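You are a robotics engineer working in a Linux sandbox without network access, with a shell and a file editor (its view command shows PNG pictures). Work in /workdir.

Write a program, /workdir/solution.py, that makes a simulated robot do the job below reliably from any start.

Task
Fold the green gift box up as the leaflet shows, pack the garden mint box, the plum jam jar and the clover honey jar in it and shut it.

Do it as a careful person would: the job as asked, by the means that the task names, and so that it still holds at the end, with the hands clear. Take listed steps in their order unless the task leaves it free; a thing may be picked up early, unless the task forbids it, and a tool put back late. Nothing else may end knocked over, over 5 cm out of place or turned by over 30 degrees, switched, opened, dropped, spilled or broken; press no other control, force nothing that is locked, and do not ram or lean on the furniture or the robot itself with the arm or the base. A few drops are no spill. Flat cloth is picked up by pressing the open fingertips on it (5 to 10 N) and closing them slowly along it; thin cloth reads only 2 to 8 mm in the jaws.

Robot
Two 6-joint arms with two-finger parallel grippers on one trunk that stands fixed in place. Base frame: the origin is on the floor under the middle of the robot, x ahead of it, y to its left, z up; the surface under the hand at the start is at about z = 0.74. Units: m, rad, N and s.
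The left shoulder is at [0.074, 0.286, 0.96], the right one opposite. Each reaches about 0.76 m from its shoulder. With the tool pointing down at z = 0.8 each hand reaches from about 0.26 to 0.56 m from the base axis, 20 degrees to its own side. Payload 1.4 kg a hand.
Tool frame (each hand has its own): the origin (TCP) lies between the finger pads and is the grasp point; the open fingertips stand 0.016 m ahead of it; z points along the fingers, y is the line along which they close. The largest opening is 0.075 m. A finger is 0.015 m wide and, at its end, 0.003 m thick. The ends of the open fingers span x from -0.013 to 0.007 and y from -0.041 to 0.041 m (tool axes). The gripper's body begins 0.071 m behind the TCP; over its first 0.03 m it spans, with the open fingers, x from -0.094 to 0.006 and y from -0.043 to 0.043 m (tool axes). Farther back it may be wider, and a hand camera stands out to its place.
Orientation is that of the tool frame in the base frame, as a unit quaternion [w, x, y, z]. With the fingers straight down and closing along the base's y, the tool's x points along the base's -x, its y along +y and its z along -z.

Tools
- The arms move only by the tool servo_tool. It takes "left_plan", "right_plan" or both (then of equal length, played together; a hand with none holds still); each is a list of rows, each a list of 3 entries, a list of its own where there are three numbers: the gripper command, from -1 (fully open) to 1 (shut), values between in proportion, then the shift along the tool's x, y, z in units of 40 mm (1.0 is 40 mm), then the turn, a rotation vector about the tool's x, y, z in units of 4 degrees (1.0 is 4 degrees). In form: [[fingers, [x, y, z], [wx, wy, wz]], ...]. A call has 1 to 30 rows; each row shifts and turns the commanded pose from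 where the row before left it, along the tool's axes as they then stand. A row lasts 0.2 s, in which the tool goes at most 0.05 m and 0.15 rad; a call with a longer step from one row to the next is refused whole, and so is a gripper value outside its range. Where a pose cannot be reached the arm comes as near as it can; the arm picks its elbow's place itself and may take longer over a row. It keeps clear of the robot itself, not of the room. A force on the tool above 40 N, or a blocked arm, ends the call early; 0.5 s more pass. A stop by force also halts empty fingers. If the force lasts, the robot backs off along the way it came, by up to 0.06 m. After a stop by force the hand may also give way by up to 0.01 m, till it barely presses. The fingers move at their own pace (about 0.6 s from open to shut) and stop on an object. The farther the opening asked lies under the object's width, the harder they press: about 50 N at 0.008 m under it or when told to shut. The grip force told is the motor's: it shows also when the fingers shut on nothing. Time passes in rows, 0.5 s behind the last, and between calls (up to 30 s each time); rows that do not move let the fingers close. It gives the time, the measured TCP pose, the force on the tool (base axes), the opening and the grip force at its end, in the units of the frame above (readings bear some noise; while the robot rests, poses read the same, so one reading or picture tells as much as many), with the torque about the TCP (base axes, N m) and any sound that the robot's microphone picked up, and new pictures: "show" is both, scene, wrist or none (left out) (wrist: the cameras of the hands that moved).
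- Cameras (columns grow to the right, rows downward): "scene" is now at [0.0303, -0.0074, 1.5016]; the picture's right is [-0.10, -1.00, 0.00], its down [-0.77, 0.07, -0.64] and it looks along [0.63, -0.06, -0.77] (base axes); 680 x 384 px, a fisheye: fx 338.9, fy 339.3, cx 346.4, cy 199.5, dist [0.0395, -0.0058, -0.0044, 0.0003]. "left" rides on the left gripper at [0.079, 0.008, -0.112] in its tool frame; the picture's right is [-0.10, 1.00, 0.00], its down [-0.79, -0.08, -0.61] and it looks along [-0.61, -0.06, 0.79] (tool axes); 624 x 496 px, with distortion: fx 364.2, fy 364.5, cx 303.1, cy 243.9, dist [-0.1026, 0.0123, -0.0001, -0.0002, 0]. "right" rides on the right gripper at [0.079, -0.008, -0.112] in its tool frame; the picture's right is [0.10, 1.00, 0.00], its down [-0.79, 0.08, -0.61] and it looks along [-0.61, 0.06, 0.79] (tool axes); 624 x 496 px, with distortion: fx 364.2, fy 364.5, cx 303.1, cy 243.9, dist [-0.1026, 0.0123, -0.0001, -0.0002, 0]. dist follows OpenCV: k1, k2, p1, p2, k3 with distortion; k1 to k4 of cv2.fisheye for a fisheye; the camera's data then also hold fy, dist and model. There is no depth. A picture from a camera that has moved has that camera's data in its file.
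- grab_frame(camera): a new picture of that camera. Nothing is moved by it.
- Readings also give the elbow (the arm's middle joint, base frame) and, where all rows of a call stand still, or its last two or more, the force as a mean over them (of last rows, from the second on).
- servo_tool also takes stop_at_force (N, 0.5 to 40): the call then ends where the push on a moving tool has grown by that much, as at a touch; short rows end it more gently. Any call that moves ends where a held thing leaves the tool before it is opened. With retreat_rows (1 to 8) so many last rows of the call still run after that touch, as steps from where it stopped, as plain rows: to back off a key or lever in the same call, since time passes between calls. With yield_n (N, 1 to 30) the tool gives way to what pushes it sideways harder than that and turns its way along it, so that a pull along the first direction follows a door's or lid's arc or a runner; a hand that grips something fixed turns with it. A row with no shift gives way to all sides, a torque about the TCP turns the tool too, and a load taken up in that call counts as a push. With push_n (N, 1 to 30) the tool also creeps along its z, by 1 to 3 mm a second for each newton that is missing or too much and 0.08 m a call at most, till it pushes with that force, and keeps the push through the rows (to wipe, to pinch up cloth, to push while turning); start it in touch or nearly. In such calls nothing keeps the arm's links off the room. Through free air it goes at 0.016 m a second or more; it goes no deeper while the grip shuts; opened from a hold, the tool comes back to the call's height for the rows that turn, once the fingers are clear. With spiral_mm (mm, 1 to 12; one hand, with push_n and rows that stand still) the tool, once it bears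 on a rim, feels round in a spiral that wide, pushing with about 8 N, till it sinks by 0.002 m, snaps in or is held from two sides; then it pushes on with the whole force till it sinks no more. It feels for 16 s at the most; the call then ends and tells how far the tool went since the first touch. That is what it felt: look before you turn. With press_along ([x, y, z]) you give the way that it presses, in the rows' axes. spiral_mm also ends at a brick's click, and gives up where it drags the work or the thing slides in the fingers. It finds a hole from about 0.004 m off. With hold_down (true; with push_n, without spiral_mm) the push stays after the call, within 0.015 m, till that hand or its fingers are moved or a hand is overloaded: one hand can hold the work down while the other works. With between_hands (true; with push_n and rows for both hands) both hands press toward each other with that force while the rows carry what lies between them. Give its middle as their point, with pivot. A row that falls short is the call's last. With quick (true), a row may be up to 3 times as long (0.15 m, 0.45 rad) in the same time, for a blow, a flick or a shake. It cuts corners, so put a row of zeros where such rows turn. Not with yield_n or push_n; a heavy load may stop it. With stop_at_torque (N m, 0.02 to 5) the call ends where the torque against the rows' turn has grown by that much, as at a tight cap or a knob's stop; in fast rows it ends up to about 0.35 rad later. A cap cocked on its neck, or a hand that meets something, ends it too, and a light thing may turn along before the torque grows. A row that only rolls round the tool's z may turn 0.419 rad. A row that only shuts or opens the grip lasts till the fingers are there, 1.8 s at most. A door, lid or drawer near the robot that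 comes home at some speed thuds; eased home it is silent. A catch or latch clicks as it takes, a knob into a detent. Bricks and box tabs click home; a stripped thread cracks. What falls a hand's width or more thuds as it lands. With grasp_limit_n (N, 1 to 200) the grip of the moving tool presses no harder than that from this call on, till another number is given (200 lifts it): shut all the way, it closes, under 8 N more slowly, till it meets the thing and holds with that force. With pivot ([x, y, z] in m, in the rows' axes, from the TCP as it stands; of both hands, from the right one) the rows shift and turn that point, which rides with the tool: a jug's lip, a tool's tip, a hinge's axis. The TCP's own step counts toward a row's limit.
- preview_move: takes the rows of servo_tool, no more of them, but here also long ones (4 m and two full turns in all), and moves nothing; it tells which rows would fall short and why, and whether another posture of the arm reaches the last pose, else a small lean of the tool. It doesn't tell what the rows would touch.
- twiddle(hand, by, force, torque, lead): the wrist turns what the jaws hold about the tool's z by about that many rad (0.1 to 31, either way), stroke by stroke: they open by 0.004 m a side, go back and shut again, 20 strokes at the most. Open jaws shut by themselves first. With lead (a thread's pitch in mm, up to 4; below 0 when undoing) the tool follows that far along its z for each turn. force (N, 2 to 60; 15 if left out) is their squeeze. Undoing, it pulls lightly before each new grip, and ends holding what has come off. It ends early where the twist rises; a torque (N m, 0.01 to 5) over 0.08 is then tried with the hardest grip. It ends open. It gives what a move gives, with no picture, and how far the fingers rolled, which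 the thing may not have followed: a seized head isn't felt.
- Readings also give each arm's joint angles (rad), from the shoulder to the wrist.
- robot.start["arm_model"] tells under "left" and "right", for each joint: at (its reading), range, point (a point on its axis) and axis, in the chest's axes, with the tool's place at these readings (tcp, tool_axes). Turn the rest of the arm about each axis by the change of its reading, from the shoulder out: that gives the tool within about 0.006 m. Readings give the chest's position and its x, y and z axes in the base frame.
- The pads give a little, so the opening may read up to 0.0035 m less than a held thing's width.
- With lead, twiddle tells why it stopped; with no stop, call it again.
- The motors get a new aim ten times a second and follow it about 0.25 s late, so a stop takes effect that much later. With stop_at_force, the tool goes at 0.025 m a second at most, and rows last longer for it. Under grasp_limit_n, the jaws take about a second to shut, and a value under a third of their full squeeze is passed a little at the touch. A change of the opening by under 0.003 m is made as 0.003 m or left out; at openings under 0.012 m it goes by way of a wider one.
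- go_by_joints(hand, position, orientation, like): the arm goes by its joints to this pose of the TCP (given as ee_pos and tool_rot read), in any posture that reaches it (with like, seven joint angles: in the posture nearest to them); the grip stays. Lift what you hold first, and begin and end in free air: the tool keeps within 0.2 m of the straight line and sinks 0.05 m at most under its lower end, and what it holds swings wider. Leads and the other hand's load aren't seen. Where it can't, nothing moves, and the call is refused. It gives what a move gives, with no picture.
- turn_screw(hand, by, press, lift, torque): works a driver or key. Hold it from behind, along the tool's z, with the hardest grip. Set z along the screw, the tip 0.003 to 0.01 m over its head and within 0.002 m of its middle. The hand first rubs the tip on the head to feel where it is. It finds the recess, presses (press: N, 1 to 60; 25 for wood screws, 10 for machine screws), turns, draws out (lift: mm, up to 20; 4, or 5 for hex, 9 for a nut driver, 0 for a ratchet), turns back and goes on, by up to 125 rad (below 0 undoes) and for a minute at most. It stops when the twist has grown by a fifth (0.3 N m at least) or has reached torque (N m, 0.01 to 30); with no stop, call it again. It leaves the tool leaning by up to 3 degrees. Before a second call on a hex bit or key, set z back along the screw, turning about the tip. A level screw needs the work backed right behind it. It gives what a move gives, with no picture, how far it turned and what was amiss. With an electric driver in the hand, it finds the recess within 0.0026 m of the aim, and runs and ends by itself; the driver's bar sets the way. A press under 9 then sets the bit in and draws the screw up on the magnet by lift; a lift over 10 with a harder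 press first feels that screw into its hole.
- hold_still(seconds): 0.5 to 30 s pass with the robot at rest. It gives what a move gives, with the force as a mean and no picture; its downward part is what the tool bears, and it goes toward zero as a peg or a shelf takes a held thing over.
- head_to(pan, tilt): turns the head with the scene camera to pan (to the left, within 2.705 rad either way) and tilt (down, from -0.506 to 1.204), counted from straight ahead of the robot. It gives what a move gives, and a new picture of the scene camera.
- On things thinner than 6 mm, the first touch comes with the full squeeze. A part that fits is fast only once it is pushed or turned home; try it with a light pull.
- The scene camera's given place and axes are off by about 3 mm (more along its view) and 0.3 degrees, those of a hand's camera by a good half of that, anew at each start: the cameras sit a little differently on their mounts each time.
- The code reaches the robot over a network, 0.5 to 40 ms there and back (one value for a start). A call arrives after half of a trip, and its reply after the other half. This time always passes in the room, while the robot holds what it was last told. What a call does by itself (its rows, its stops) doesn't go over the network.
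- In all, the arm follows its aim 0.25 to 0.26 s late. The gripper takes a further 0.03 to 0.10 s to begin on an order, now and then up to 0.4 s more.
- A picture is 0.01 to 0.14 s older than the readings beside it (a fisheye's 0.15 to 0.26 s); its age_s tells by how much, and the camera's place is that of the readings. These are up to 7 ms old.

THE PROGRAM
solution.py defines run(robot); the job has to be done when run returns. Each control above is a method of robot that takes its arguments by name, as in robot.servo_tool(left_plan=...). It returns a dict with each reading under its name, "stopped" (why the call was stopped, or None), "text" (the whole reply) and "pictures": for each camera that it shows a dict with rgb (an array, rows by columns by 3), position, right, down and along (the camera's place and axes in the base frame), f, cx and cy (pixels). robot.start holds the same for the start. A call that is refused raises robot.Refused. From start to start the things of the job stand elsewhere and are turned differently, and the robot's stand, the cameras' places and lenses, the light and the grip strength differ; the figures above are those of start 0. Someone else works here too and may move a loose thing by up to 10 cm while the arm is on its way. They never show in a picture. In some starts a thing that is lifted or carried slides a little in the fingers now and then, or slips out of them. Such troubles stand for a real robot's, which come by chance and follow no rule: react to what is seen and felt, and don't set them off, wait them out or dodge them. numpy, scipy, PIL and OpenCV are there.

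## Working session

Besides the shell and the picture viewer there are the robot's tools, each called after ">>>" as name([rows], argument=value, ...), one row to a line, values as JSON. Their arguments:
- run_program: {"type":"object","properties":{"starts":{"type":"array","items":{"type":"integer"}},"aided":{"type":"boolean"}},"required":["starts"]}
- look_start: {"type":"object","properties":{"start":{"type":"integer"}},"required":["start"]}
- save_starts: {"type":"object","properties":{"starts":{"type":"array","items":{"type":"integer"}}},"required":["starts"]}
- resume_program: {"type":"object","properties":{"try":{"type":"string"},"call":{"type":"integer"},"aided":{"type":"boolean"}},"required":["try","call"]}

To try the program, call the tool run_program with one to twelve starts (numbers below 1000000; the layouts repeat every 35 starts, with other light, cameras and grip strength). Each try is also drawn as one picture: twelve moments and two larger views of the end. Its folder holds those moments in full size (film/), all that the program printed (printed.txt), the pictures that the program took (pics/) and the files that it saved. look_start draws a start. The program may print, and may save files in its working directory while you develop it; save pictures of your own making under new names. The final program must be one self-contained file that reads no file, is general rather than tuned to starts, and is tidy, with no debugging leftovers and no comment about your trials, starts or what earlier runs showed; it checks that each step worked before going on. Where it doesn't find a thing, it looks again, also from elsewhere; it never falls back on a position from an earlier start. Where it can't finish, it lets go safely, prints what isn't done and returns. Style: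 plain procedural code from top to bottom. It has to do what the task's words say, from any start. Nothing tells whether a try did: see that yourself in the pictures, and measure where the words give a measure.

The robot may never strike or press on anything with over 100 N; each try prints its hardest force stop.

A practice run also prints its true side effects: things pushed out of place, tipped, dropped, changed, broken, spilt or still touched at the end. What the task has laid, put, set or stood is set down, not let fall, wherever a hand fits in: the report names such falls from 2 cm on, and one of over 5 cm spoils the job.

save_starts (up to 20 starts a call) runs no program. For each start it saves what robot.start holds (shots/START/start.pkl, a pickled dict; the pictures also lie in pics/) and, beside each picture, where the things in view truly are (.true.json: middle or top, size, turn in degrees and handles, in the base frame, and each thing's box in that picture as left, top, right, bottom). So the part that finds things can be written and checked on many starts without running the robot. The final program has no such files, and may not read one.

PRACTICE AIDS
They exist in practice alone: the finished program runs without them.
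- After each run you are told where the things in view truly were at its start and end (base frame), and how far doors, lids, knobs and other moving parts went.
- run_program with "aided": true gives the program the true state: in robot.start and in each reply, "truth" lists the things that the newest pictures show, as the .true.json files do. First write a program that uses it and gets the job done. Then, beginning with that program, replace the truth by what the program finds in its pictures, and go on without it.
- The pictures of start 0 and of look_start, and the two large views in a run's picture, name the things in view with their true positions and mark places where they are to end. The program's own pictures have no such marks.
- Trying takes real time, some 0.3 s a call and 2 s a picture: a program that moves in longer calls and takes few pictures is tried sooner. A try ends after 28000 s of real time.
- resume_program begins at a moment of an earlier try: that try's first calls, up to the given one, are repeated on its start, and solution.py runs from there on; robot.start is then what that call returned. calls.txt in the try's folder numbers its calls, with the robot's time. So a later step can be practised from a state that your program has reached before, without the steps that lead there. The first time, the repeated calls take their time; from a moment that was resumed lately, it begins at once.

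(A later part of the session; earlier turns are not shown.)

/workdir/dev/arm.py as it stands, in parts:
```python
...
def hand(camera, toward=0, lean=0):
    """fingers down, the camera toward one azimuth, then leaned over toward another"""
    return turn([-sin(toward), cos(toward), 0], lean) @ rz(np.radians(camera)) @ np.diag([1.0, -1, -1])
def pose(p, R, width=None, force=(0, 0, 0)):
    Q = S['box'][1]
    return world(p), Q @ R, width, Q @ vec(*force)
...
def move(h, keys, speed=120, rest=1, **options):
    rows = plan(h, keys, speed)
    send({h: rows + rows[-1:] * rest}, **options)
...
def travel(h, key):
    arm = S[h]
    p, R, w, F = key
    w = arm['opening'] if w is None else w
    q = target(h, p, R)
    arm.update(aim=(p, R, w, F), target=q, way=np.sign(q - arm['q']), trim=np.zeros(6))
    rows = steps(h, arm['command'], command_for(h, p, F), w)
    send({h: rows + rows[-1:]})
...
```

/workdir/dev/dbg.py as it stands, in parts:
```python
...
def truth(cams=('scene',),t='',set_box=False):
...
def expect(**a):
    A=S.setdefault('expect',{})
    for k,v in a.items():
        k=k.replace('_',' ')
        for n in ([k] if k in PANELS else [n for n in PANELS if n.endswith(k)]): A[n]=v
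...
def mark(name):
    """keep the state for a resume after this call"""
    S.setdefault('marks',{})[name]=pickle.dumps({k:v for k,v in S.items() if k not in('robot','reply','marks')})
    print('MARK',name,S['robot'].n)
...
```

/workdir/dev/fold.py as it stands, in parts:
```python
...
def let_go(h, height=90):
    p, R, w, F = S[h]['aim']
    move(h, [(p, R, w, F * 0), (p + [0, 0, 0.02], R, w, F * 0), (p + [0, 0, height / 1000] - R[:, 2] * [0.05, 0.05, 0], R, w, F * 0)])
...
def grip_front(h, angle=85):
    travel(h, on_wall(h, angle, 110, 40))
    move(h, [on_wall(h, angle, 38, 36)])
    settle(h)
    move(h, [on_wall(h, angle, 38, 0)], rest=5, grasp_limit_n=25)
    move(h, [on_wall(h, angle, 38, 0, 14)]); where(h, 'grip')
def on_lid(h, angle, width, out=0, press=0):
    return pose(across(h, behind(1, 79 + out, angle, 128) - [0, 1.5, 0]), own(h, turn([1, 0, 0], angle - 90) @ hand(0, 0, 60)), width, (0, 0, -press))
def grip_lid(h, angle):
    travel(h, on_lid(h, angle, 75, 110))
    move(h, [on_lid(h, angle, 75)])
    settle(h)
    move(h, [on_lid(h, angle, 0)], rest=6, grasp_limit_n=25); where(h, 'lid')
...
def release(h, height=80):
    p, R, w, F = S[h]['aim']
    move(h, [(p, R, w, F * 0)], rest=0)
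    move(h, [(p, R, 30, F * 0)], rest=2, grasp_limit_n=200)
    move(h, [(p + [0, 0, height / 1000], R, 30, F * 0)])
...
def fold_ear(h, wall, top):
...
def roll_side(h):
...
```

```bash
cd /workdir/dev && cat dbg.py mk chk.py e20.py geo.py
```

```text
# ======== development only
import pickle, sys, traceback, re
np.set_printoptions(suppress=True,linewidth=200)
class Log:
    def __init__(s, robot):
        s.r = robot; s.start = robot.start; s.Refused = robot.Refused; s.log = []; s.n = 0
        s.keep('start', {}, robot.start)
    def keep(s, name, kw, r):
        d = {k: v for k, v in r.items() if k != 'pictures'}
        d['pictures'] = {c: {k: (v if k != 'rgb' else cv2.imencode('.jpg', v[:, :, ::-1], [1, 97])[1]) for k, v in p.items()} for c, p in (r.get('pictures') or {}).items()}
        s.log.append((s.n, name, kw, d))
    def __getattr__(s, name):
        def f(**kw):
            s.n += 1
            r = getattr(s.r, name)(**kw)
            s.keep(name, kw, r)
            return r
        return f
def where(h,t=''):
    p,R=tip(h); Q=S['box'][1]
    print(t,h[0],local(p).round(1),'aim',local(S[h]['aim'][0]).round(),'F',(S[h]['force']@Q).round(),'w',round(S[h]['width'],1),S[h]['grip'],*[l[:90] for l in S['reply']['text'].split('\n') if 'ound' in l])
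SHORT={'front wall':'F','back wall':'B','lid':'lid','tuck flap':'tuck'}
def truth(cams=('scene',),t='',set_box=False):
    th={}
    for c in cams:
        r=S['robot'].grab_frame(camera=c)
        for x in r.get('truth',[]): th[x['name'].replace('green gift box','').strip()]=x
    a={SHORT.get(k,''.join(w[0] for w in k.split())):round(v['now']) for k,v in th.items() if 'now' in v}
    b=th.get('')
    print('  T',t,'#%d'%S['robot'].n,b and (b['centre'],b['yaw'],b['tilt']),' '.join('%s=%d'%kv for kv in sorted(a.items())))
    if set_box and b: S['box']=(np.array([*b['centre'][:2],0.74]),rz(np.radians(b['yaw'])))
    return a
def expect(**a):
    A=S.setdefault('expect',{})
    for k,v in a.items():
        k=k.replace('_',' ')
        for n in ([k] if k in PANELS else [n for n in PANELS if n.endswith(k)]): A[n]=v
def cal5(x=0.372,y=0.161,yaw=-84):
    D=np.radians
    def mk(off,comp,gs,base):
        r=D(base[3:]); return dict(offset=D(off),sag=D(comp),play=D(gs),mount=np.r_[np.array(base[:3])/1000+np.cross(r,[0,0,.06]),r])
    S['left']['cal']=mk([0.14,-0.54,0.25,-0.84,1.15,1.69],[0,.07,-.1,.34,-.14,.17],[0,-.01,0,.13,.11,.42],[-4.4,.8,-1.5,.36,-.63,.01])
    S['right']['cal']=mk([.6,.43,-.33,2.91,2.8,.2],[0,.03,.08,.4,.88,.08],[0,0,0,.05,.04,.19],[10.3,1.8,-.58,.52,-.36,.02])
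    S['box']=(np.array([x,y,0.74]),rz(np.radians(yaw)))
def jump(h,key):
    p,R,w,F=key; q=target(h,p,R); p2,R2=fk(h,q); k=Rotation.from_matrix(R2).as_quat()
    read(S['robot'].go_by_joints(hand=h,position=p2.tolist(),orientation=[k[3],k[0],k[1],k[2]]))
    w=(75 if S[h]['width']>30 else 0) if w is None else w
    S[h].update(command=q,target=q,aim=(p,R,w,F),opening=w)
def mark(name):
    """keep the state for a resume after this call"""
    S.setdefault('marks',{})[name]=pickle.dumps({k:v for k,v in S.items() if k not in('robot','reply','marks')})
    print('MARK',name,S['robot'].n)
def run(robot):
    robot=Log(robot)
    begin(robot)
    if 'RESUME' in globals():
        S.update(pickle.loads(RESUME))
    old=sys.stdout; sys.stdout=open('out.txt','w')
    try: main(robot)
    except Exception: traceback.print_exc(file=sys.stdout); traceback.print_exc(file=old)
    finally:
        pickle.dump(robot.log,open('log.pkl','wb')); pickle.dump(S.get('marks',{}),open('marks.pkl','wb')); sys.stdout.close(); sys.stdout=old
#!/usr/bin/env python3
# mk exp.py [RUN MARK]
import sys,os,glob,pickle,re
os.chdir('/workdir/dev')
src=''.join(open(f).read() for f in ['arm.py','vis.py','fold.py','dbg.py',sys.argv[1]] if os.path.exists(f))
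if len(sys.argv)>2:
    run=sorted(glob.glob('/workdir/runs/'+sys.argv[2]+'*'))[-1]
    n=int(re.findall(r'MARK %s (\d+)'%sys.argv[3],open(run+'/out.txt').read())[-1])
    n+=int(open(run+'/calls.txt').read().strip().split('\n')[-1].split()[0])-pickle.load(open(run+'/log.pkl','rb'))[-1][0]
    src+='\nRESUME=%r\n'%(pickle.load(open(run+'/marks.pkl','rb'))[sys.argv[3]])
    print('resume',os.path.basename(run),n)
open('/workdir/solution.py','w').write(src); compile(src,'s','exec')
os.system('python3 chk.py')
# dry run of an experiment against an ideal robot
import sys,numpy as np
src=open('/workdir/solution.py').read(); G={}; exec(src,G)
import pickle,geo
S=G['S']; hits={}; last={}
def note(k,d):
    fr=sys._getframe(); names=[]
    while fr:
        if fr.f_code.co_filename=='<string>' and fr.f_code.co_name not in('f','plan','move','send','run','target','settle','move_both'): names.append('%s:%d'%(fr.f_code.co_name,fr.f_lineno) if not names else fr.f_code.co_name)
        fr=fr.f_back
    w='<'.join(names[:2]); h=hits.setdefault(w,{}); h[k]=min(h.get(k,999),d)
def parts(h,q):
    p,R=G['true_pose'](h,q); Q=S['box'][1]; geo.S.update(box=S['box']); geo.S[h]['cal']=S[h]['cal']
    return geo.place(G['local'](p+R@G['TIP']),Q.T@R,S[h]['opening'],h)
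def check(h,q):
    if 'box' not in S: return
    P=last[h]=parts(h,q); o='left' if h=='right' else 'right'
    for k,X in P.items():
        if k[0]!='f':
            if X[:,2].min()<8: note(h[0]+'.'+k+'/table',X[:,2].min())
            for n,d in geo.panel_dist(X[::2],S.get('expect',{})).items():
                if d<10: note(h[0]+'.'+k+'/'+n,d)
        W=S['box'][0]+X@S['box'][1].T/1000
        if k!='arm' and W[np.abs(W[:,1])<.45,0].min(initial=1)<0.185: note(h[0]+'.'+k+'/BODY',W[:,0].min()*1000)
    if o in last:
        d=geo.cKDTree(np.vstack(list(P.values()))[::3]).query(np.vstack(list(last[o].values()))[::3])[0].min()
        if d<22: note('hands',d)
st=G['steps']; cnt=[0]
def steps(h,q0,q1,w):
    r=st(h,q0,q1,w); cnt[0]+=1
    if len(r)>2:
        for q,_ in r[::2]: check(h,q)
    elif cnt[0]%2: check(h,S[h]['target'])
    return r
G['steps']=steps
class Fake:
    Refused=Exception
    def __init__(s,st):
        s.start=dict(pickle.load(open(f'/workdir/shots/{st}/start.pkl','rb'))); s.start['pictures']={}; s.d=dict(s.start); s.t=0
    def put(s,h,q):
        k=-G['SIDE'][h]; s.d[h+'_joint angles']=[k*q[0],q[1],0,q[2],q[3],k*q[4]+np.pi/2,k*q[5]]; check(h,q)
    def go_by_joints(s,hand,position,orientation):
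        o=orientation; q,m=G['ik'](hand,np.array(position),G['Rotation'].from_quat([*o[1:],o[0]]).as_matrix()); s.put(hand,q); s.t+=1.2
        return dict(s.d)
    def servo_tool(s,**k):
        for h in('left','right'):
            if h+'_plan' in k: s.put(h,S[h]['target']); n=len(k[h+'_plan']); s.d[h+'_width']=max(S[h]['opening'],0)/1000 or (0.062 if k.get('grasp_limit_n',200)<50 else 0)
        s.t+=n*.2+.5
        return dict(s.d)
    def __getattr__(s,n): return lambda **k:dict(s.d)
r=Fake(5); G['run'](r); print('sim time',round(r.t))
for w,h in hits.items(): print(w,', '.join('%s %.0f'%kv for kv in h.items()))
L=[l for l in open('out.txt') if 'UNREACH' in l or 'Error' in l or 'File' in l]
print(''.join(L[::max(1,len(L)//8)]),end='')
def main(robot):
    truth(set_box=True); expect(back=76,back_ear=0)
    grip_front('left')
    let_go('right'); truth(set_box=True)
    fold_ear('right',-1,142); truth(set_box=True); expect(right_front_ear=82)
    grip_front('right'); release('left'); truth(set_box=True)
    fold_ear('left',-1,142); truth(set_box=True); expect(left_front_ear=80)
    mark('g')
    grip_lid('left',78); release('right'); move('left',[on_lid('left',76,0)]); truth(set_box=True); expect(left_wing=10)
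    fold_ear('right',1,135); truth(set_box=True); expect(right_back_ear=75)
    grip_lid('right',76); release_lid('left'); truth(set_box=True)
    fold_ear('left',1,135); truth(set_box=True); expect(left_back_ear=75)
    mark('e')
    roll_side('left')
    mark('r')
# offline clearance checks and drawings
import numpy as np, cv2
from scipy.spatial import cKDTree
exec(''.join(open('/workdir/dev/'+f).read() for f in ('arm.py','vis.py','fold.py','dbg.py')))
def boxpts(x0,x1,y0,y1,z0,z1,s=8):
    g=np.stack(np.meshgrid(*[np.linspace(a,b,int(abs(b-a)/s)+2) for a,b in((x0,x1),(y0,y1),(z0,z1))]),-1).reshape(-1,3); return g
import functools
def gripper(w): return gripper_(int(round(max(w,0)/4)*4))
@functools.cache
def gripper_(w):
    P={}
    for k,s in(('f+',1),('f-',-1)):
        L=[]
        for z in np.r_[np.arange(16,-20,-2.),np.arange(-20,-61,-4)]:
            xl=np.interp(-z,[-16,0,22,37,50],[-4,-18,-40,-60,-92]); th=3+(16-z)*.34
            for x in np.linspace(xl,7,int((7-xl)/3)+2):
                t=th*np.interp(x,[xl,max(xl+.1,-10)],[0.4,1]) if xl<-12 else th
                L+=[(x,s*(w/2+u),z) for u in(0,t/2,t)]
        P[k]=np.array(L)
    P['plate']=np.vstack([boxpts(-94,7,-43,43,-80,-60),boxpts(-80,0,-w/2-27,w/2+27,-68,-58,12)])
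    a=np.linspace(0,6.28,20); P['wrist']=np.array([(-44+30*np.cos(t),30*np.sin(t),z) for t in a for z in np.arange(-80,-200,-10)])
    P['cam']=np.vstack([boxpts(70,95,-18,18,-135,-100),np.linspace((0,0,-160),(80,0,-125),12)])
    for k in P: P[k]=P[k]-[0,0,16]
    return P
def place(p,R,w,h=None):
    G={k:v@R.T+np.array(p,float) for k,v in gripper(w).items()}
    if h:
        pw,Rw,_,_=pose(p,R); q,m=reading_for(h,pw-Rw@TIP,Rw); J,A,_=frames(h,q); J=local(J)
        L=[]
        A=A@S['box'][1]
        for a,b,r in((J[3],J[4],33),(J[2],J[3],33),(J[4]-A[4]*35,J[4]-A[4]*100,33)):
            d=(b-a)/np.linalg.norm(b-a); u=np.cross(d,[.3,.5,.8]);u/=np.linalg.norm(u); v=np.cross(d,u)
            L+=[a+(b-a)*t+r*(np.cos(f)*u+np.sin(f)*v) for t in np.linspace(0,1,14) for f in np.linspace(0,6,10)]
        G['arm']=np.array(L[:280]); G['motor']=np.array(L[280:])
    return G
def margin(h,p,R):
    pw,Rw,_,_=pose(p,R); q,m=reading_for(h,pw-Rw@TIP,Rw); return round(float(m),2),q.round(2)
def panel_dist(P,angles):
    out={}
    for n,(R,t) in folded(angles).items():
        Q=(P-t)@R; poly=np.array(PANELS[n][3],float); a=poly;b=np.roll(poly,-1,0); d=b-a
        s=np.clip(((Q[:,None,:2]-a)*d).sum(2)/(d*d).sum(1),0,1); e=np.linalg.norm(Q[:,None,:2]-a-s[...,None]*d,axis=2).min(1)
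        cr=d[:,0]*(Q[:,None,1]-a[:,1])-d[:,1]*(Q[:,None,0]-a[:,0]); ins=(cr>=0).all(1)|(cr<=0).all(1)
        out[n]=np.hypot(np.where(ins,0,e),np.maximum(np.abs(Q[:,2]-1.5)-1.5,0)).min()
    return out
def clear(G,angles,other=None,lim=12):
    s=[]
    for k,P in G.items():
        if P[:,2].min()<lim and k[0]!='f': s.append('%s/table %.0f'%(k,P[:,2].min()))
        s+=['%s/%s %.0f'%(k,n,d) for n,d in panel_dist(P,angles).items() if d<lim]
        if other:
            for k2,P2 in other.items():
                d=cKDTree(P).query(P2)[0].min()
                if d<30: s.append('%s~%s %.0f'%(k,k2,d))
    return ', '.join(s)
def draw(scenes,views=((-90,0),(180,0),(-90,90)),k=0.9,c=(0,30,70),size=(370,300)):
    rows=[]
    for angles,Gs in scenes:
        ims=[]
        for az,el in views:
            f=vec(cos(az)*cos(el),sin(az)*cos(el),sin(el)); r=vec(-sin(az),cos(az),0); u=np.cross(f,r)
            im=np.full((size[1],size[0],3),255,np.uint8); pr=lambda P:np.int32(np.c_[(P-c)@r*k+size[0]/2,size[1]/2-(P-c)@u*k])
            for G,col in zip(Gs,((200,80,0),(0,0,220))):
                for n,P in G.items():
                    if n not in('cam','arm'): cv2.polylines(im,[cv2.convexHull(pr(P))],1,col)
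                    else:
                        for x,y in pr(P): cv2.circle(im,(int(x),int(y)),0,col)
            for n,(R,t) in folded(angles).items():
                cv2.polylines(im,[pr(np.c_[np.array(PANELS[n][3],float),np.full(len(PANELS[n][3]),1.5)]@R.T+t)],1,(0,130,0),1,cv2.LINE_AA)
            ims.append(im)
        rows.append(np.hstack(ims))
    cv2.imwrite('/workdir/dev/t.png',np.vstack(rows))
S.update(left={},right={}); cal5()
```

View /workdir/start0/pics/000_scene.png

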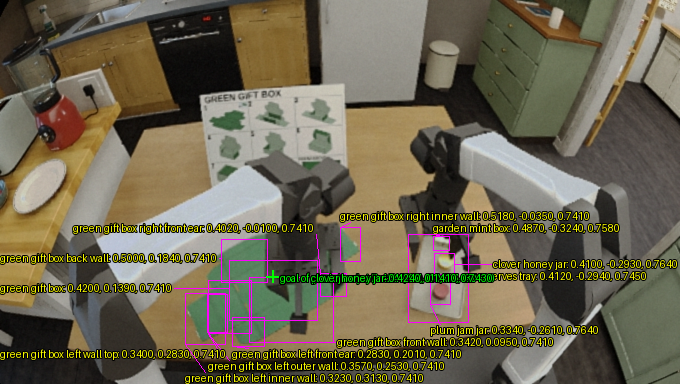

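View /workdir/dev/t.jpg

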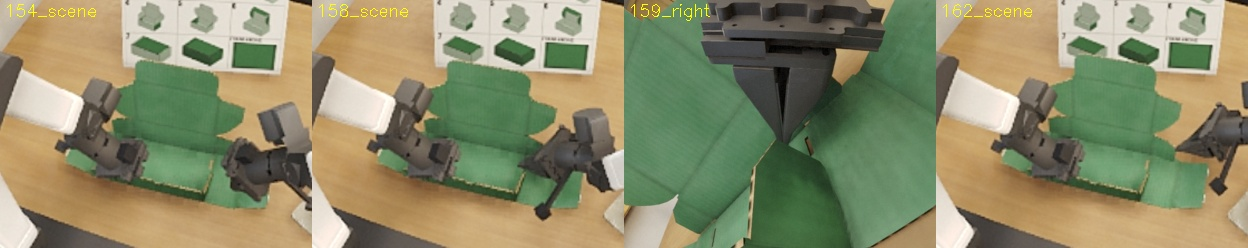

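```bash
cd /workdir/dev && cat e16.py e18.py e19.py sh.py pr; ./pr 032; ./pr 031
```

```text
def main(robot):
    cal5()
    jump('right',pose((280,-60,160),hand(-60,-30,20),0)); jump('left',pose((-40,-70,120),hand(-90),75)); wait(.5)
    pinch('left',(168.2,0),0,60.3,hand(-90,-90,0),50,4); truth(t='rel',set_box=True)
    pinch('left',(-35,-59),-90,62.6,hand(180),48,5); truth(t='rel',set_box=True)
    pinch('left',(-168.2,0),180,60.3,hand(-90),50,4); truth(t='rel',set_box=True)
    pinch('left',(-87.1,186),180,53.4,hand(-90,-90,15),46,5); truth(t='rel',set_box=True)
    mark('p')
    hold('right',(75,-25),hand(-120,-30,50))
    raise_lid(); truth(set_box=True)
    overfold_back(150); let_go('right'); truth(set_box=True)
    mark('b')
    hold('right',(64,15),hand(-12,-12,36))
    overfold_front(148); truth(('scene','left'),set_box=True)
    mark('f')
def main(robot):
    expect(front=21,inner=22,left_wing=16)
    hold('right',(72,-25),hand(-120,-30,50))
    raise_lid(); truth(set_box=True); expect(back=40)
    overfold_back(141); expect(back=83,back_ear=-8,left_wing=22,right_wing=-10); let_go('right'); truth(set_box=True)
    mark('b')
    hold("right",(82,16),hand(0,-20,39))
    overfold_front(145); truth(('scene','left'),set_box=True); expect(front=83)
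    mark('f')
    fold_ear('left',-1); truth(set_box=True); expect(left_front_ear=67)
    fold_ear('left',1); truth(set_box=True); expect(left_back_ear=67)
    let_go('right'); travel('right',pose((230,-60,130),hand(-60,-10,40),0))
    grip_front('left'); truth(set_box=True)
    mark('l')
    fold_ear('right',-1); truth(set_box=True); expect(right_front_ear=67)
    fold_ear('right',1); truth(set_box=True); expect(right_back_ear=67)
    mark('e')
    roll_side('right')
    mark('r')
def main(robot):
    truth(set_box=True); expect(back=81,back_ear=0)
    grip_front('left')
    let_go('right'); truth(set_box=True)
    fold_ear('right',-1,142); truth(set_box=True); expect(right_front_ear=80)
    fold_ear('right',1,115); truth(set_box=True); expect(right_back_ear=65)
    grip_front('right'); release('left'); truth(set_box=True)
    mark('l')
    fold_ear('left',-1,142); truth(set_box=True); expect(left_front_ear=80)
    fold_ear('left',1,115); truth(set_box=True); expect(left_back_ear=65)
    mark('e')
    roll_side('left')
    mark('r')
import sys,glob,cv2,numpy as np,os,re
# usage: sh.py run cam cols scale [first last]
run=sorted(glob.glob('/workdir/runs/'+sys.argv[1]+'*'))[-1]
cams=sys.argv[2].split(','); n=int(sys.argv[3]); k=float(sys.argv[4])
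fs=sorted([f for f in glob.glob(run+'/pics/*.png') if any(f.endswith(c+'.png') for c in cams)],key=lambda f:int(os.path.basename(f).split('_')[0]))
num=lambda f:int(os.path.basename(f).split('_')[0])
if len(sys.argv)>5:
    if ',' in sys.argv[5]: fs=[f for f in fs if str(num(f)) in sys.argv[5].split(',')]
    else: fs=[f for f in fs if int(sys.argv[5])<=num(f)<=int(sys.argv[6])]
ims=[]
for f in fs:
    im=cv2.imread(f)
    if 'scene' in f:
        x,y,w=[int(v) for v in os.environ.get('CROP','160,90,370').split(',')]
        im=cv2.resize(im[y:y+int(w*496/624),x:x+w],(624,496),interpolation=cv2.INTER_CUBIC)
    else: im=im[::-1,::-1]
    im=cv2.resize((255*(im/255.)**0.75).astype(np.uint8),None,fx=k,fy=k,interpolation=cv2.INTER_AREA if k<1 else cv2.INTER_CUBIC)
    cv2.putText(im,os.path.basename(f)[:-4],(4,16),0,0.55,(0,255,255),1); ims.append(im)
while len(ims)%n: ims.append(ims[0]*0)
cv2.imwrite('/workdir/dev/t.jpg',np.vstack([np.hstack(ims[i:i+n]) for i in range(0,len(ims),n)]))
#!/bin/sh
for d in $(ls -d /workdir/runs/$1*); do echo "== $d"; grep -v '^\.\.\.\.' $d/out.txt | sed -E 's/ [A-Za-z]+=-?0\b//g; s/  */ /g; s/\[ /[/g; s/ \]/]/g' | cut -c1-${W:-220}; done
== /workdir/runs/032_start5
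 T #1 ([0.378, 0.169, 0.741], -88.0, 0) B=81 F=83 lfe=-1 rbe=-1 rfe=-1 riw=22 rlw=-9
grip l [-60.2 -61.9 37.7] aim [-58. -62. 39.] F [-0. -1. 11.] w 2.8 27.9
 T #7 ([0.379, 0.169, 0.742], -88.0, 0) F=85 lbe=-1 lfe=-1 lwt=-1 rbe=-1 rfe=-1 riw=22 rlw=-9
 r [63.1 -30.8 27.9] aim [65. -31. 27.] F [-0. 0. -1.] w 0.0 41.5
 T #14 ([0.38, 0.17, 0.742], -87.0, 0) B=81 F=85 lbe=-1 lfe=-1 liw=22 llw=21 lwt=-1 rbe=-1 rfe=145 riw=22 rlw=-9
 T #17 ([0.38, 0.17, 0.742], -87.0, 0) B=81 F=84 lbe=-1 liw=22 llw=21 rbe=-1 rfe=84 riw=22 rlw=-9
 r [81.6 21.7 25.1] aim [83. 21. 27.] F [1. -1. 1.] w 0.0 41.0
 T #22 ([0.38, 0.17, 0.742], -87.0, 0) B=79 F=84 lbe=-1 liw=22 lwt=-1 rbe=15 rfe=84 riw=22 rlw=-9
 T #25 ([0.38, 0.17, 0.742], -87.0, 0) B=76 F=84 lbe=-1 lwt=-1 rbe=12 rfe=84 riw=22 rlw=-9
grip r [55.2 -63.9 38.9] aim [58. -62. 39.] F [0. -0. 16.] w 2.8 27.1
 T #34 ([0.381, 0.171, 0.742], -87.0, 0) B=75 F=84 lbe=-1 lfe=-1 llw=21 lwt=-1 rbe=12 rfe=84 riw=22 rlw=-9
MARK l 34
 l [-66.3 -32.3 26.6] aim [-65. -31. 27.] F [-0. 0. -2.] w 0.0 41.8
 T #40 ([0.381, 0.171, 0.742], -87.0, 0) B=75 F=85 lbe=-1 lfe=142 liw=22 llw=21 lwt=-1 rbe=12 rfe=84 riw=22
 T #43 ([0.381, 0.171, 0.742], -87.0, 0) B=75 F=84 lbe=-1 lfe=79 liw=22 llw=21 lwt=-1 rbe=12 rfe=84 riw=22
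 l [-82.2 21.7 25.8] aim [-83. 21. 27.] F [-1. 1. -2.] w 0.0 41.2
 T #49 ([0.381, 0.171, 0.742], -87.0, 0) B=78 F=84 lbe=112 lfe=79 liw=22 llw=21 lwt=-1 rbe=12 rfe=84
 T #52 ([0.381, 0.171, 0.742], -87.0, 0) B=78 F=84 lbe=64 lfe=79 liw=22 llw=21 lwt=-1 rbe=12 rfe=84 riw=22
MARK e 52
down l [-240.5 -5.4 8.3] aim [-240. -6. 8.] F [-1. -0. 1.] w 0.0 41.7
ride l [-169.4 -7. 63.1] aim [-175. -6. 62.] F [-5. 1. -1.] w 0.0 40.8
 T #57 ([0.381, 0.171, 0.741], -87.0, 0) B=78 F=84 lbe=64 lfe=79 liw=54 llw=21 low=18 lwt=13 rbe=12 rfe=84 riw=22 rlw=-9
roll l [-149.2 -6.9 74.5] aim [-153. -6. 74.] F [-3. 2. 0.] w 72.2 0.0
 T #60 ([0.381, 0.171, 0.741], -87.0, 0) B=69 F=84 lbe=74 lfe=84 liw=56 llw=21 low=56 lwt=12 rbe=12 rfe=84 riw=22 rlw=-9
roll l [-79.8 -7.6 62.4] aim [-80. -6. 66.] F [-1. 2. 2.] w 61.2 0.2
 T #63 ([0.381, 0.171, 0.741], -87.0, 0) B=68 F=84 lbe=90 lfe=90 liw=77 llw=21 low=90 lwt=14 rbe=12 rfe=84
roll l [-77.4 -7.2 45.8] aim [-77. -6. 44.] F [-3. -4. 7.] w 41.6 6.9
 T #66 ([0.381, 0.171, 0.741], -87.0, 0) B=69 F=84 lbe=91 lfe=93 liw=111 llw=21 low=91 lwt=13 rbe=12 rfe=84 riw=22
roll l [-78.9 -4.2 44.8] aim [-81. -6. 34.] F [-7. -9. 18.] w 36.8 50.4
 T #69 ([0.382, 0.17, 0.741], -87.0, 0) B=69 F=84 lbe=90 lfe=90 liw=114 llw=21 low=90 lwt=16 rbe=12 rfe=84 riw=22
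squeeze l [-82.5 -5.8 41.7] aim [-95. -6. 21.] F [0. -13. 34.] w 38.2 28.3
 T #72 ([0.382, 0.17, 0.741], -87.0, 0) B=69 F=84 lbe=89 lfe=90 liw=110 llw=21 low=90 lwt=18 rbe=12 rfe=84 riw=22
Traceback (most recent call last):
 File "solution.py", line 436, in run
 try: main(robot)
 ~~~~^^^^^^^
 File "solution.py", line 451, in main
 roll_side('left')
 ~~~~~~~~~^^^^^^^^
 File "solution.py", line 375, in roll_side
 move(h, [side_key(h, (80, -12, 90), 0, 30)]); truth(('scene', h))
 ~~~~^^^^^^^^^^^^^^^^^^^^^^^^^^^^^^^^^^^^^^^^
 File "solution.py", line 179, in move
 send({h: rows + rows[-1:] * rest}, **options)
 ~~~~^^^^^^^^^^^^^^^^^^^^^^^^^^^^^^^^^^^^^^^^^
 File "solution.py", line 133, in send
 raise RuntimeError(str(reply['stopped']) + ' '.join(l for l in reply['text'].split('\n') if 'reach' in l))
RuntimeError: stopped in row 4 (left hand): the held thing left the tool; the commanded pose is now the measured one
== /workdir/runs/031_start5
hold r [76.8 -32.2 -8.] aim [72. -25. 4.] F [8. -5. 27.] w 0.0 41.0
hover l [-148.3 189.6 42.7] aim [-149. 189. 42.] F [-1. -0. -2.] w 74.8 0.0
 T #10 ([0.37, 0.165, 0.741], -83.0, 0) B=92 F=21 lid=4 llw=22 riw=22
 T #13 ([0.37, 0.165, 0.741], -83.0, 0) B=42 F=21 liw=22 llw=19 riw=22
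 l [-67.3 12.6 50.3] aim [-67. 11. 48.] F [-3. 6. 5.] w 0.0 41.8
 T #20 ([0.372, 0.165, 0.741], -84.0, 0) B=140 F=21 lbe=-11 llw=21 lwt=-1 rbe=-11 riw=22 rlw=-21
 T #24 ([0.372, 0.165, 0.741], -84.0, 0) F=21 lbe=-1 liw=22 llw=21 lwt=-1 rbe=-1 riw=22 rlw=-9
MARK b 24
hold r [90.2 5.9 -7.5] aim [82. 16. 4.] F [7. -5. 33.] w 0.0 41.4
80 l [12.3 -46.5 60.] aim [19. -39. 67.] F [-0. -3. -4.] w 60.2 2.1
 l [17.6 -0.7 45.3] aim [19. 2. 48.] F [-4. -6. 3.] w 45.6 1.7
 T #44 ([0.378, 0.169, 0.741], -88.0, 0) B=81 F=139 lbe=-1 llw=21 rbe=-1 rfe=-9 riw=22 rlw=-9
 T #49 ([0.378, 0.169, 0.741], -88.0, 0) B=81 F=83 lbe=-1 lfe=-1 llw=21 rbe=-1 rfe=-1 riw=22 rlw=-9
MARK f 49
 l [-79.6 -21.6 22.6] aim [-81. -22. 21.] F [-2. 3. -1.] w 0.0 41.1
 T #55 ([0.379, 0.169, 0.741], -88.0, 0) B=73 F=80 lbe=-1 lfe=119 liw=22 llw=20 lwt=-1 rbe=-1 rfe=-1 riw=22 rlw=-9
 T #58 ([0.379, 0.169, 0.741], -88.0, 0) B=70 F=80 lbe=-1 lfe=68 liw=22 lwt=-1 rbe=-1 rfe=-1 riw=22
UNREACHABLE left [-171. 93. 86.] [0.34 1.34 0.48 1.75 0.62 0.27]
UNREACHABLE left [-169. 93. 66.] [0.34 1.33 0.58 1.66 0.62 0.26]
UNREACHABLE left [-166. 93. 46.] [0.33 1.34 0.63 1.59 0.62 0.26]
 l [-80.5 23.4 22.3] aim [-81. 22. 21.] F [-1. 1. -1.] w 0.0 42.0
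 T #64 ([0.379, 0.169, 0.741], -88.0, 0) B=78 F=80 lbe=116 lfe=68 liw=22 llw=19 lwt=-1 rbe=-1 rfe=-1 riw=22
 T #67 ([0.379, 0.17, 0.741], -88.0, 0) B=78 F=80 lbe=66 lfe=68 liw=22 llw=19 lwt=-1 rbe=-1 rfe=-1 riw=22
grip l [-44.5 -56.6 32.7] aim [-45. -60. 32.] F [-0. -2. 1.] w 3.0 12.9
grip l [-47.1 -56.3 32.1] aim [-45. -60. 32.] F [1. 1. 11.] w 2.4 27.9
 T #77 ([0.385, 0.142, 0.742], -87.0, 0) B=77 F=89 lbe=66 lfe=48 liw=22 llw=22 lwt=-1 rfe=-1 riw=22
MARK l 77
 r [79.4 -20.7 21.8] aim [81. -22. 21.] F [1. -2. -1.] w 0.0 41.1
 T #83 ([0.385, 0.143, 0.742], -87.0, 0) B=77 F=89 lbe=66 lfe=48 liw=22 lwt=-1 rbe=-1 rfe=116 riw=22
 T #86 ([0.385, 0.143, 0.742], -87.0, 0) F=89 lbe=66 lfe=48 liw=22 lwt=-1 rbe=-1 rfe=66 riw=22
 r [80.1 21.5 19.9] aim [81. 22. 21.] F [0. 1. -2.] w 0.0 41.7
 T #92 ([0.386, 0.144, 0.742], -86.0, 0) B=48 F=89 lbe=66 lfe=48 liw=22 lwt=-1 rbe=83 rfe=66 riw=22
 T #95 ([0.387, 0.144, 0.742], -86.0, 0) F=89 lbe=66 lfe=48 lwt=-1 rbe=46 rfe=66 riw=22 rlw=-9
MARK e 95
down r [240.8 -1.7 8.9] aim [240. -2. 9.] F [0. -0. 1.] w 0.0 42.2
ride r [184.9 -4.9 73.] aim [191. -2. 70.] F [2. 0. -3.] w 0.0 41.7
 T #102 ([0.386, 0.144, 0.742], -86.0, 0) B=57 F=88 lbe=66 lfe=48 liw=22 lwt=-1 rbe=46 rfe=67 riw=51 row=10 rwt=13
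up r [82.5 -6.7 71.] aim [82. -2. 77.] F [2. -2. 1.] w 61.6 0.2
 T #105 ([0.386, 0.144, 0.742], -86.0, 0) B=57 F=89 lbe=66 lfe=48 liw=22 lwt=-1 rbe=46 rfe=66 riw=26 rwt=-1
roll r [73.7 -9. 55.3] aim [77. -2. 59.] F [2. -2. 0.] w 61.6 0.0
 T #108 ([0.386, 0.144, 0.742], -86.0, 0) B=57 F=89 lbe=66 lfe=48 liw=22 lwt=-1 rbe=46 rfe=66 riw=26 rwt=-1
roll r [70.7 -7. 36.4] aim [78. -2. 40.] F [3. -2. 2.] w 41.6 0.0
 T #111 ([0.386, 0.144, 0.742], -86.0, 0) B=57 F=89 lbe=66 lfe=48 liw=22 lwt=-1 rbe=46 rfe=66 riw=26 rlw=-9 rwt=-1
roll r [75.6 -8.2 25.6] aim [83. -2. 31.] F [4. -3. 1.] w 29.8 0.0
 T #114 ([0.386, 0.144, 0.742], -86.0, 0) B=57 F=89 lbe=66 lfe=48 liw=22 lwt=-1 rbe=46 rfe=66 riw=26 rlw=-9 rwt=-1
squeeze r [91.7 -6.9 19.9] aim [95. -2. 21.] F [-3. 2. -1.] w 0.0 18.0
 T #117 ([0.386, 0.144, 0.742], -86.0, 0) B=57 F=89 lbe=66 lfe=48 liw=22 lwt=-1 rbe=46 rfe=57 riw=26 rlw=-9 rwt=-1
 T #121 ([0.386, 0.144, 0.742], -87.0, 0) B=57 F=89 lbe=66 lfe=48 liw=22 lwt=-1 rbe=46 rfe=53 riw=26 rlw=-9 rwt=-1
MARK r 121
```

```bash
cd /workdir/dev && cat > e20.py <<'EOF'
def main(robot):
    truth(set_box=True); expect(back=76,back_ear=0)
    grip_front('left')
    let_go('right'); truth(set_box=True)
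    fold_ear('right',-1,142); truth(set_box=True); expect(right_front_ear=82)
    grip_front('right'); release('left'); truth(set_box=True)
    fold_ear('left',-1,142); truth(set_box=True); expect(left_front_ear=80)
    mark('g')
    release('right'); truth(set_box=True)
    travel('right',pose((230,-20,150),hand(0,0,40),75))
    grip_lid('right',80); truth(('scene','right'),set_box=True); move('right',[on_lid('right',76,0)]); truth(set_box=True); expect(left_wing=10)
    mark('h')
    fold_ear('left',1,135); truth(set_box=True); expect(left_back_ear=75)
    mark('e')
    roll_side('left')
    mark('r')
EOF
./mk e20.py 031 f
```

```text
sim time 73
fold_ear:361<main l.plate/left wing 2
resume 031_start5 107
```

>>> resume_program(try="031_start5", call=107, aided=true)

```text
start 5: the program ran to its end; ended at 287 s after 94 calls; force stops 0; side effects: gift box lid is still touched; gift box right dust is still touched; picture: runs/033_start5/film.png
truly, at the start (base frame, m): green gift box middle [0.359, 0.138, 0.741], turned -82.0 degrees; garden mint box middle [0.359, -0.195, 0.758], turned 62.0 degrees; green gift box inside top [0.363, 0.138, 0.743], turned -82.0 degrees; plum jam jar middle [0.505, -0.274, 0.764], turned 62.0 degrees; clover honey jar middle [0.432, -0.234, 0.764], turned 62.0 degrees; green gift box front wall middle [0.27, 0.125, 0.741], turned to 0.0 degrees (shut 90.0, open 0.0); green gift box right front ear middle [0.288, 0.005, 0.741], turned to -0.0 degrees (shut 90.0, open 0.0); green gift box right outer wall middle [0.378, 0.009, 0.741], turned to -0.0 degrees (shut 90.0, open 0.0); green gift box right wall top middle [0.383, -0.026, 0.741], turned to 0.0 degrees (shut 90.0, open 0.0); green gift box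 back wall middle [0.449, 0.151, 0.741], turned to -0.0 degrees (shut 90.0, open 0.0); preserves tray middle [0.43, -0.233, 0.745], turned 62.0 degrees; green gift box right back ear middle [0.465, 0.03, 0.741], turned to 0.0 degrees (shut 90.0, open 0.0); green gift box right inner wall middle [0.388, -0.06, 0.741], turned to 0.0 degrees (shut 90.0, open 0.0); green gift box left front ear middle [0.253, 0.245, 0.741], turned to -0.0 degrees (shut 90.0, open 0.0); green gift box left outer wall middle [0.34, 0.266, 0.741], turned to -0.0 degrees (shut 90.0, open 0.0); green gift box left back ear middle [0.43, 0.27, 0.741], turned to 0.0 degrees (shut 90.0, open 0.0)
truly, at the end (base frame, m): green gift box middle [0.358, 0.164, 0.742], turned -87.0 degrees; garden mint box middle [0.359, -0.195, 0.758], turned 62.0 degrees; green gift box inside top [0.362, 0.164, 0.743], turned -87.0 degrees; plum jam jar middle [0.505, -0.274, 0.764], turned 62.0 degrees; clover honey jar middle [0.432, -0.234, 0.764], turned 62.0 degrees; green gift box right lid wing middle [0.427, 0.057, 0.863], turned to -3.8 degrees (shut 90.0, open 0.0); green gift box left inner wall middle [0.352, 0.265, 0.813], turned to 75.7 degrees (shut 90.0, open 0.0); green gift box left wall top middle [0.351, 0.294, 0.8], turned to 25.1 degrees (shut 90.0, open 0.0); green gift box left lid wing middle [0.406, 0.276, 0.863], turned to 15.9 degrees (shut 90.0, open 0.0); green gift box left front ear middle [0.315, 0.26, 0.776], turned to 82.5 degrees (shut 90.0, open 0.0); green gift box left outer wall middle [0.352, 0.278, 0.77], turned to 60.2 degrees (shut 90.0, open 0.0); green gift box left back ear middle [0.387, 0.262, 0.773], turned to 86.3 degrees (shut 90.0, open 0.0); green gift box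 lid middle [0.419, 0.167, 0.862], turned to 2.6 degrees (shut 90.0, open 0.0); green gift box right back ear middle [0.425, 0.046, 0.772], turned to -0.8 degrees (shut 90.0, open 0.0); green gift box tuck flap middle [0.418, 0.167, 0.947], turned to 0.1 degrees (shut 90.0, open 0.0); green gift box front wall middle [0.294, 0.161, 0.773], turned to 81.1 degrees (shut 90.0, open 0.0)
truly, parts that move: green gift box front wall turns from 90 (shut) to 0 (open) degrees: 0 at the start, 0 to 85.6 on the way, 81.1 at the end; green gift box right front ear turns from 90 (shut) to 0 (open) degrees: -0 at the start, -0.7 to 155.9 on the way, 84.3 at the end; green gift box right outer wall turns from 90 (shut) to 0 (open) degrees: -0 at the start, -0 to 0.1 on the way, 0.1 at the end; green gift box right wall top turns from 90 (shut) to 0 (open) degrees: 0 at the start, -0.4 to 0 on the way, -0.4 at the end; green gift box back wall turns from 90 (shut) to 0 (open) degrees: -0 at the start, -0 to 88.7 on the way, 88.7 at the end; green gift box right back ear turns from 90 (shut) to 0 (open) degrees: 0 at the start, -0.8 to 0 on the way, -0.8 at the end; green gift box right inner wall turns from 90 (shut) to 0 (open) degrees: 0 at the start, 0 to 21.6 on the way, 21.6 at the end; green gift box left front ear turns from 90 (shut) to 0 (open) degrees: -0 at the start, -0.7 to 152.4 on the way, 82.5 at the end
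```

```bash
cd /workdir/dev && ./pr 033; ls ../runs/033_start5/pics | tr '\n' ' '
```

```text
== /workdir/runs/033_start5
 T #1 ([0.378, 0.169, 0.741], -88.0, 0) B=81 F=83 lbe=-1 lfe=-1 llw=21 rbe=-1 rfe=-1 riw=22 rlw=-9
grip l [-60.2 -61.9 37.7] aim [-58. -62. 39.] F [0. -0. 10.] w 2.8 27.3
 T #7 ([0.379, 0.169, 0.742], -88.0, 0) B=81 F=85 lbe=-1 liw=22 rbe=-1 rfe=-1 riw=22 rlw=-9
 r [64.3 -34. 26.7] aim [65. -31. 28.] F [0. 0. 1.] w 0.0 41.8
 T #14 ([0.381, 0.171, 0.742], -86.0, 0) B=81 F=84 lbe=-1 liw=22 llw=21 lwt=-1 rbe=-1 rfe=148 riw=22 rlw=-9
 T #17 ([0.381, 0.171, 0.742], -86.0, 0) B=81 F=84 lbe=-1 liw=22 llw=21 lwt=-1 rbe=-1 rfe=84 riw=22 rlw=-9
grip r [58.9 -63.4 36.9] aim [58. -62. 39.] F [0. 0. 13.] w 2.8 28.0
 T #28 ([0.382, 0.172, 0.742], -86.0, 0) B=80 F=85 lbe=-1 lfe=-1 llw=21 rbe=-1 rfe=84 riw=22 rlw=-9
 l [-65.1 -31.9 27.1] aim [-65. -31. 28.] F [0. 0. -2.] w 0.0 41.7
 T #34 ([0.382, 0.171, 0.742], -86.0, 0) B=80 F=85 lbe=-1 lfe=144 liw=22 llw=21 lwt=-1 rbe=-1 rfe=84 riw=22
 T #37 ([0.382, 0.171, 0.742], -86.0, 0) B=80 F=85 lbe=-1 lfe=81 liw=22 llw=21 lwt=-1 rbe=-1 rfe=84 riw=22 rlw=-9
MARK g 37
 T #41 ([0.382, 0.172, 0.741], -86.0, 0) B=80 F=83 lbe=-1 lfe=81 liw=22 llw=21 lwt=-1 rbe=-1 rfe=84 rlw=-9
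lid r [80.4 80.4 124.2] aim [79. 81. 127.] F [0. -3. 0.] w 30.6 0.0
 T #50 ([0.382, 0.172, 0.741], -86.0, 0) B=80 lbe=-1 lfe=81 liw=22 llw=21 lwt=-1 rbe=-1 rfe=84 rlw=-9
 T #52 ([0.382, 0.172, 0.742], -86.0, 0) B=76 lbe=-1 lfe=81 liw=22 llw=21 lwt=-1 rbe=-1 rfe=84 rlw=-7
MARK h 52
 l [-69.2 30.3 33.1] aim [-69. 32. 33.] F [-0. -0. 1.] w 0.0 42.1
 T #59 ([0.369, 0.164, 0.742], -86.0, 0) B=72 F=83 lbe=136 lfe=81 lid=1 liw=22 llw=21 lwt=-1 rbe=-1 rlw=-2
 T #62 ([0.37, 0.164, 0.742], -86.0, 0) B=72 lbe=77 lfe=81 lid=1 liw=22 llw=21 lwt=-1 rbe=-1 rfe=84 rlw=-2
MARK e 62
down l [-241. -5.5 9.2] aim [-241. -6. 9.] F [1. -1. 0.] w 0.0 42.1
ride l [-171. -9. 67.9] aim [-180. -6. 66.] F [-4. 2. -1.] w 0.0 41.6
 T #70 ([0.372, 0.162, 0.742], -86.0, 0) B=73 lbe=77 lfe=81 liw=50 llw=21 low=19 lwt=12 rbe=-1 rfe=84 rlw=-2
roll l [-145.1 -9.7 81.] aim [-153. -6. 79.] F [-3. 1. 1.] w 72.4 0.1
 T #73 ([0.372, 0.162, 0.742], -86.0, 0) B=73 lbe=77 lfe=82 liw=51 llw=21 low=58 lwt=11 rbe=-1 rfe=84 rlw=-2
roll l [-79.1 -9.6 64.9] aim [-80. -6. 68.] F [-1. -1. 4.] w 60.6 0.1
 T #76 ([0.372, 0.162, 0.742], -86.0, 0) B=73 F=81 lbe=95 lfe=100 liw=71 llw=21 low=92 lwt=15 rbe=-1 rlw=-2
 r [81. 54.2 127.9] aim [79. 55. 129.] F [2. 0. -1.] w 2.4 27.8
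 T #81 ([0.371, 0.159, 0.742], -88.0, 0) F=80 lbe=90 lfe=90 lid=4 liw=73 llw=15 low=90 lwt=13 rbe=-1 rlw=-3
roll l [-76.2 -8.1 42.1] aim [-77. -6. 45.] F [-3. -2. 2.] w 40.0 1.1
 T #84 ([0.369, 0.16, 0.742], -88.0, 0) B=88 F=80 lbe=90 lfe=90 lid=3 liw=119 llw=15 low=90 lwt=12 rbe=-1 rlw=-3
roll l [-80.2 -7.4 35.5] aim [-81. -6. 35.] F [-2. -4. 6.] w 30.0 5.4
 T #87 ([0.369, 0.16, 0.742], -88.0, 0) B=88 F=81 lbe=90 lfe=90 lid=3 liw=132 llw=15 low=90 lwt=15 rbe=-1 rlw=-3
squeeze l [-92.8 -5.5 25.3] aim [-95. -6. 21.] F [1. -3. 9.] w 8.6 30.4
 T #90 ([0.369, 0.16, 0.742], -88.0, 0) F=81 lbe=90 lfe=90 lid=3 liw=124 llw=16 low=90 lwt=55 rbe=-1 rlw=-3
 T #94 ([0.358, 0.164, 0.742], -87.0, 0) F=81 lbe=86 lfe=82 lid=3 liw=76 llw=16 low=60 lwt=25 rbe=-1 rlw=-4
MARK r 94
138_left.json 138_left.png 139_scene.json 139_scene.png 145_scene.json 145_scene.png 151_scene.json 151_scene.png 152_right.json 152_right.png 155_scene.json 155_scene.png 167_scene.json 167_scene.png 172_scene.json 172_scene.png 173_left.json 173_left.png 176_scene.json 176_scene.png 180_scene.json 180_scene.png 188_scene.json 188_scene.png 189_right.json 189_right.png 191_scene.json 191_scene.png 197_scene.json 197_scene.png 198_left.json 198_left.png 201_scene.json 201_scene.png 208_scene.json 208_scene.png 209_left.json 209_left.png 211_scene.json 211_scene.png 212_left.json 212_left.png 214_scene.json 214_scene.png 215_left.json 215_left.png 220_scene.json 220_scene.png 222_scene.json 222_scene.png 223_left.json 223_left.png 225_scene.json 225_scene.png 226_left.json 226_left.png 228_scene.json 228_scene.png 229_left.json 229_left.png 232_scene.json 232_scene.png 233_left.json 233_left.png 
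```

```bash
cd /workdir/dev && CROP=180,80,280 python3 sh.py 033 scene,left,right 4 0.6 188,189,209,212,215,223,226,229,228,232,233,197
```

```text
(no output)
```

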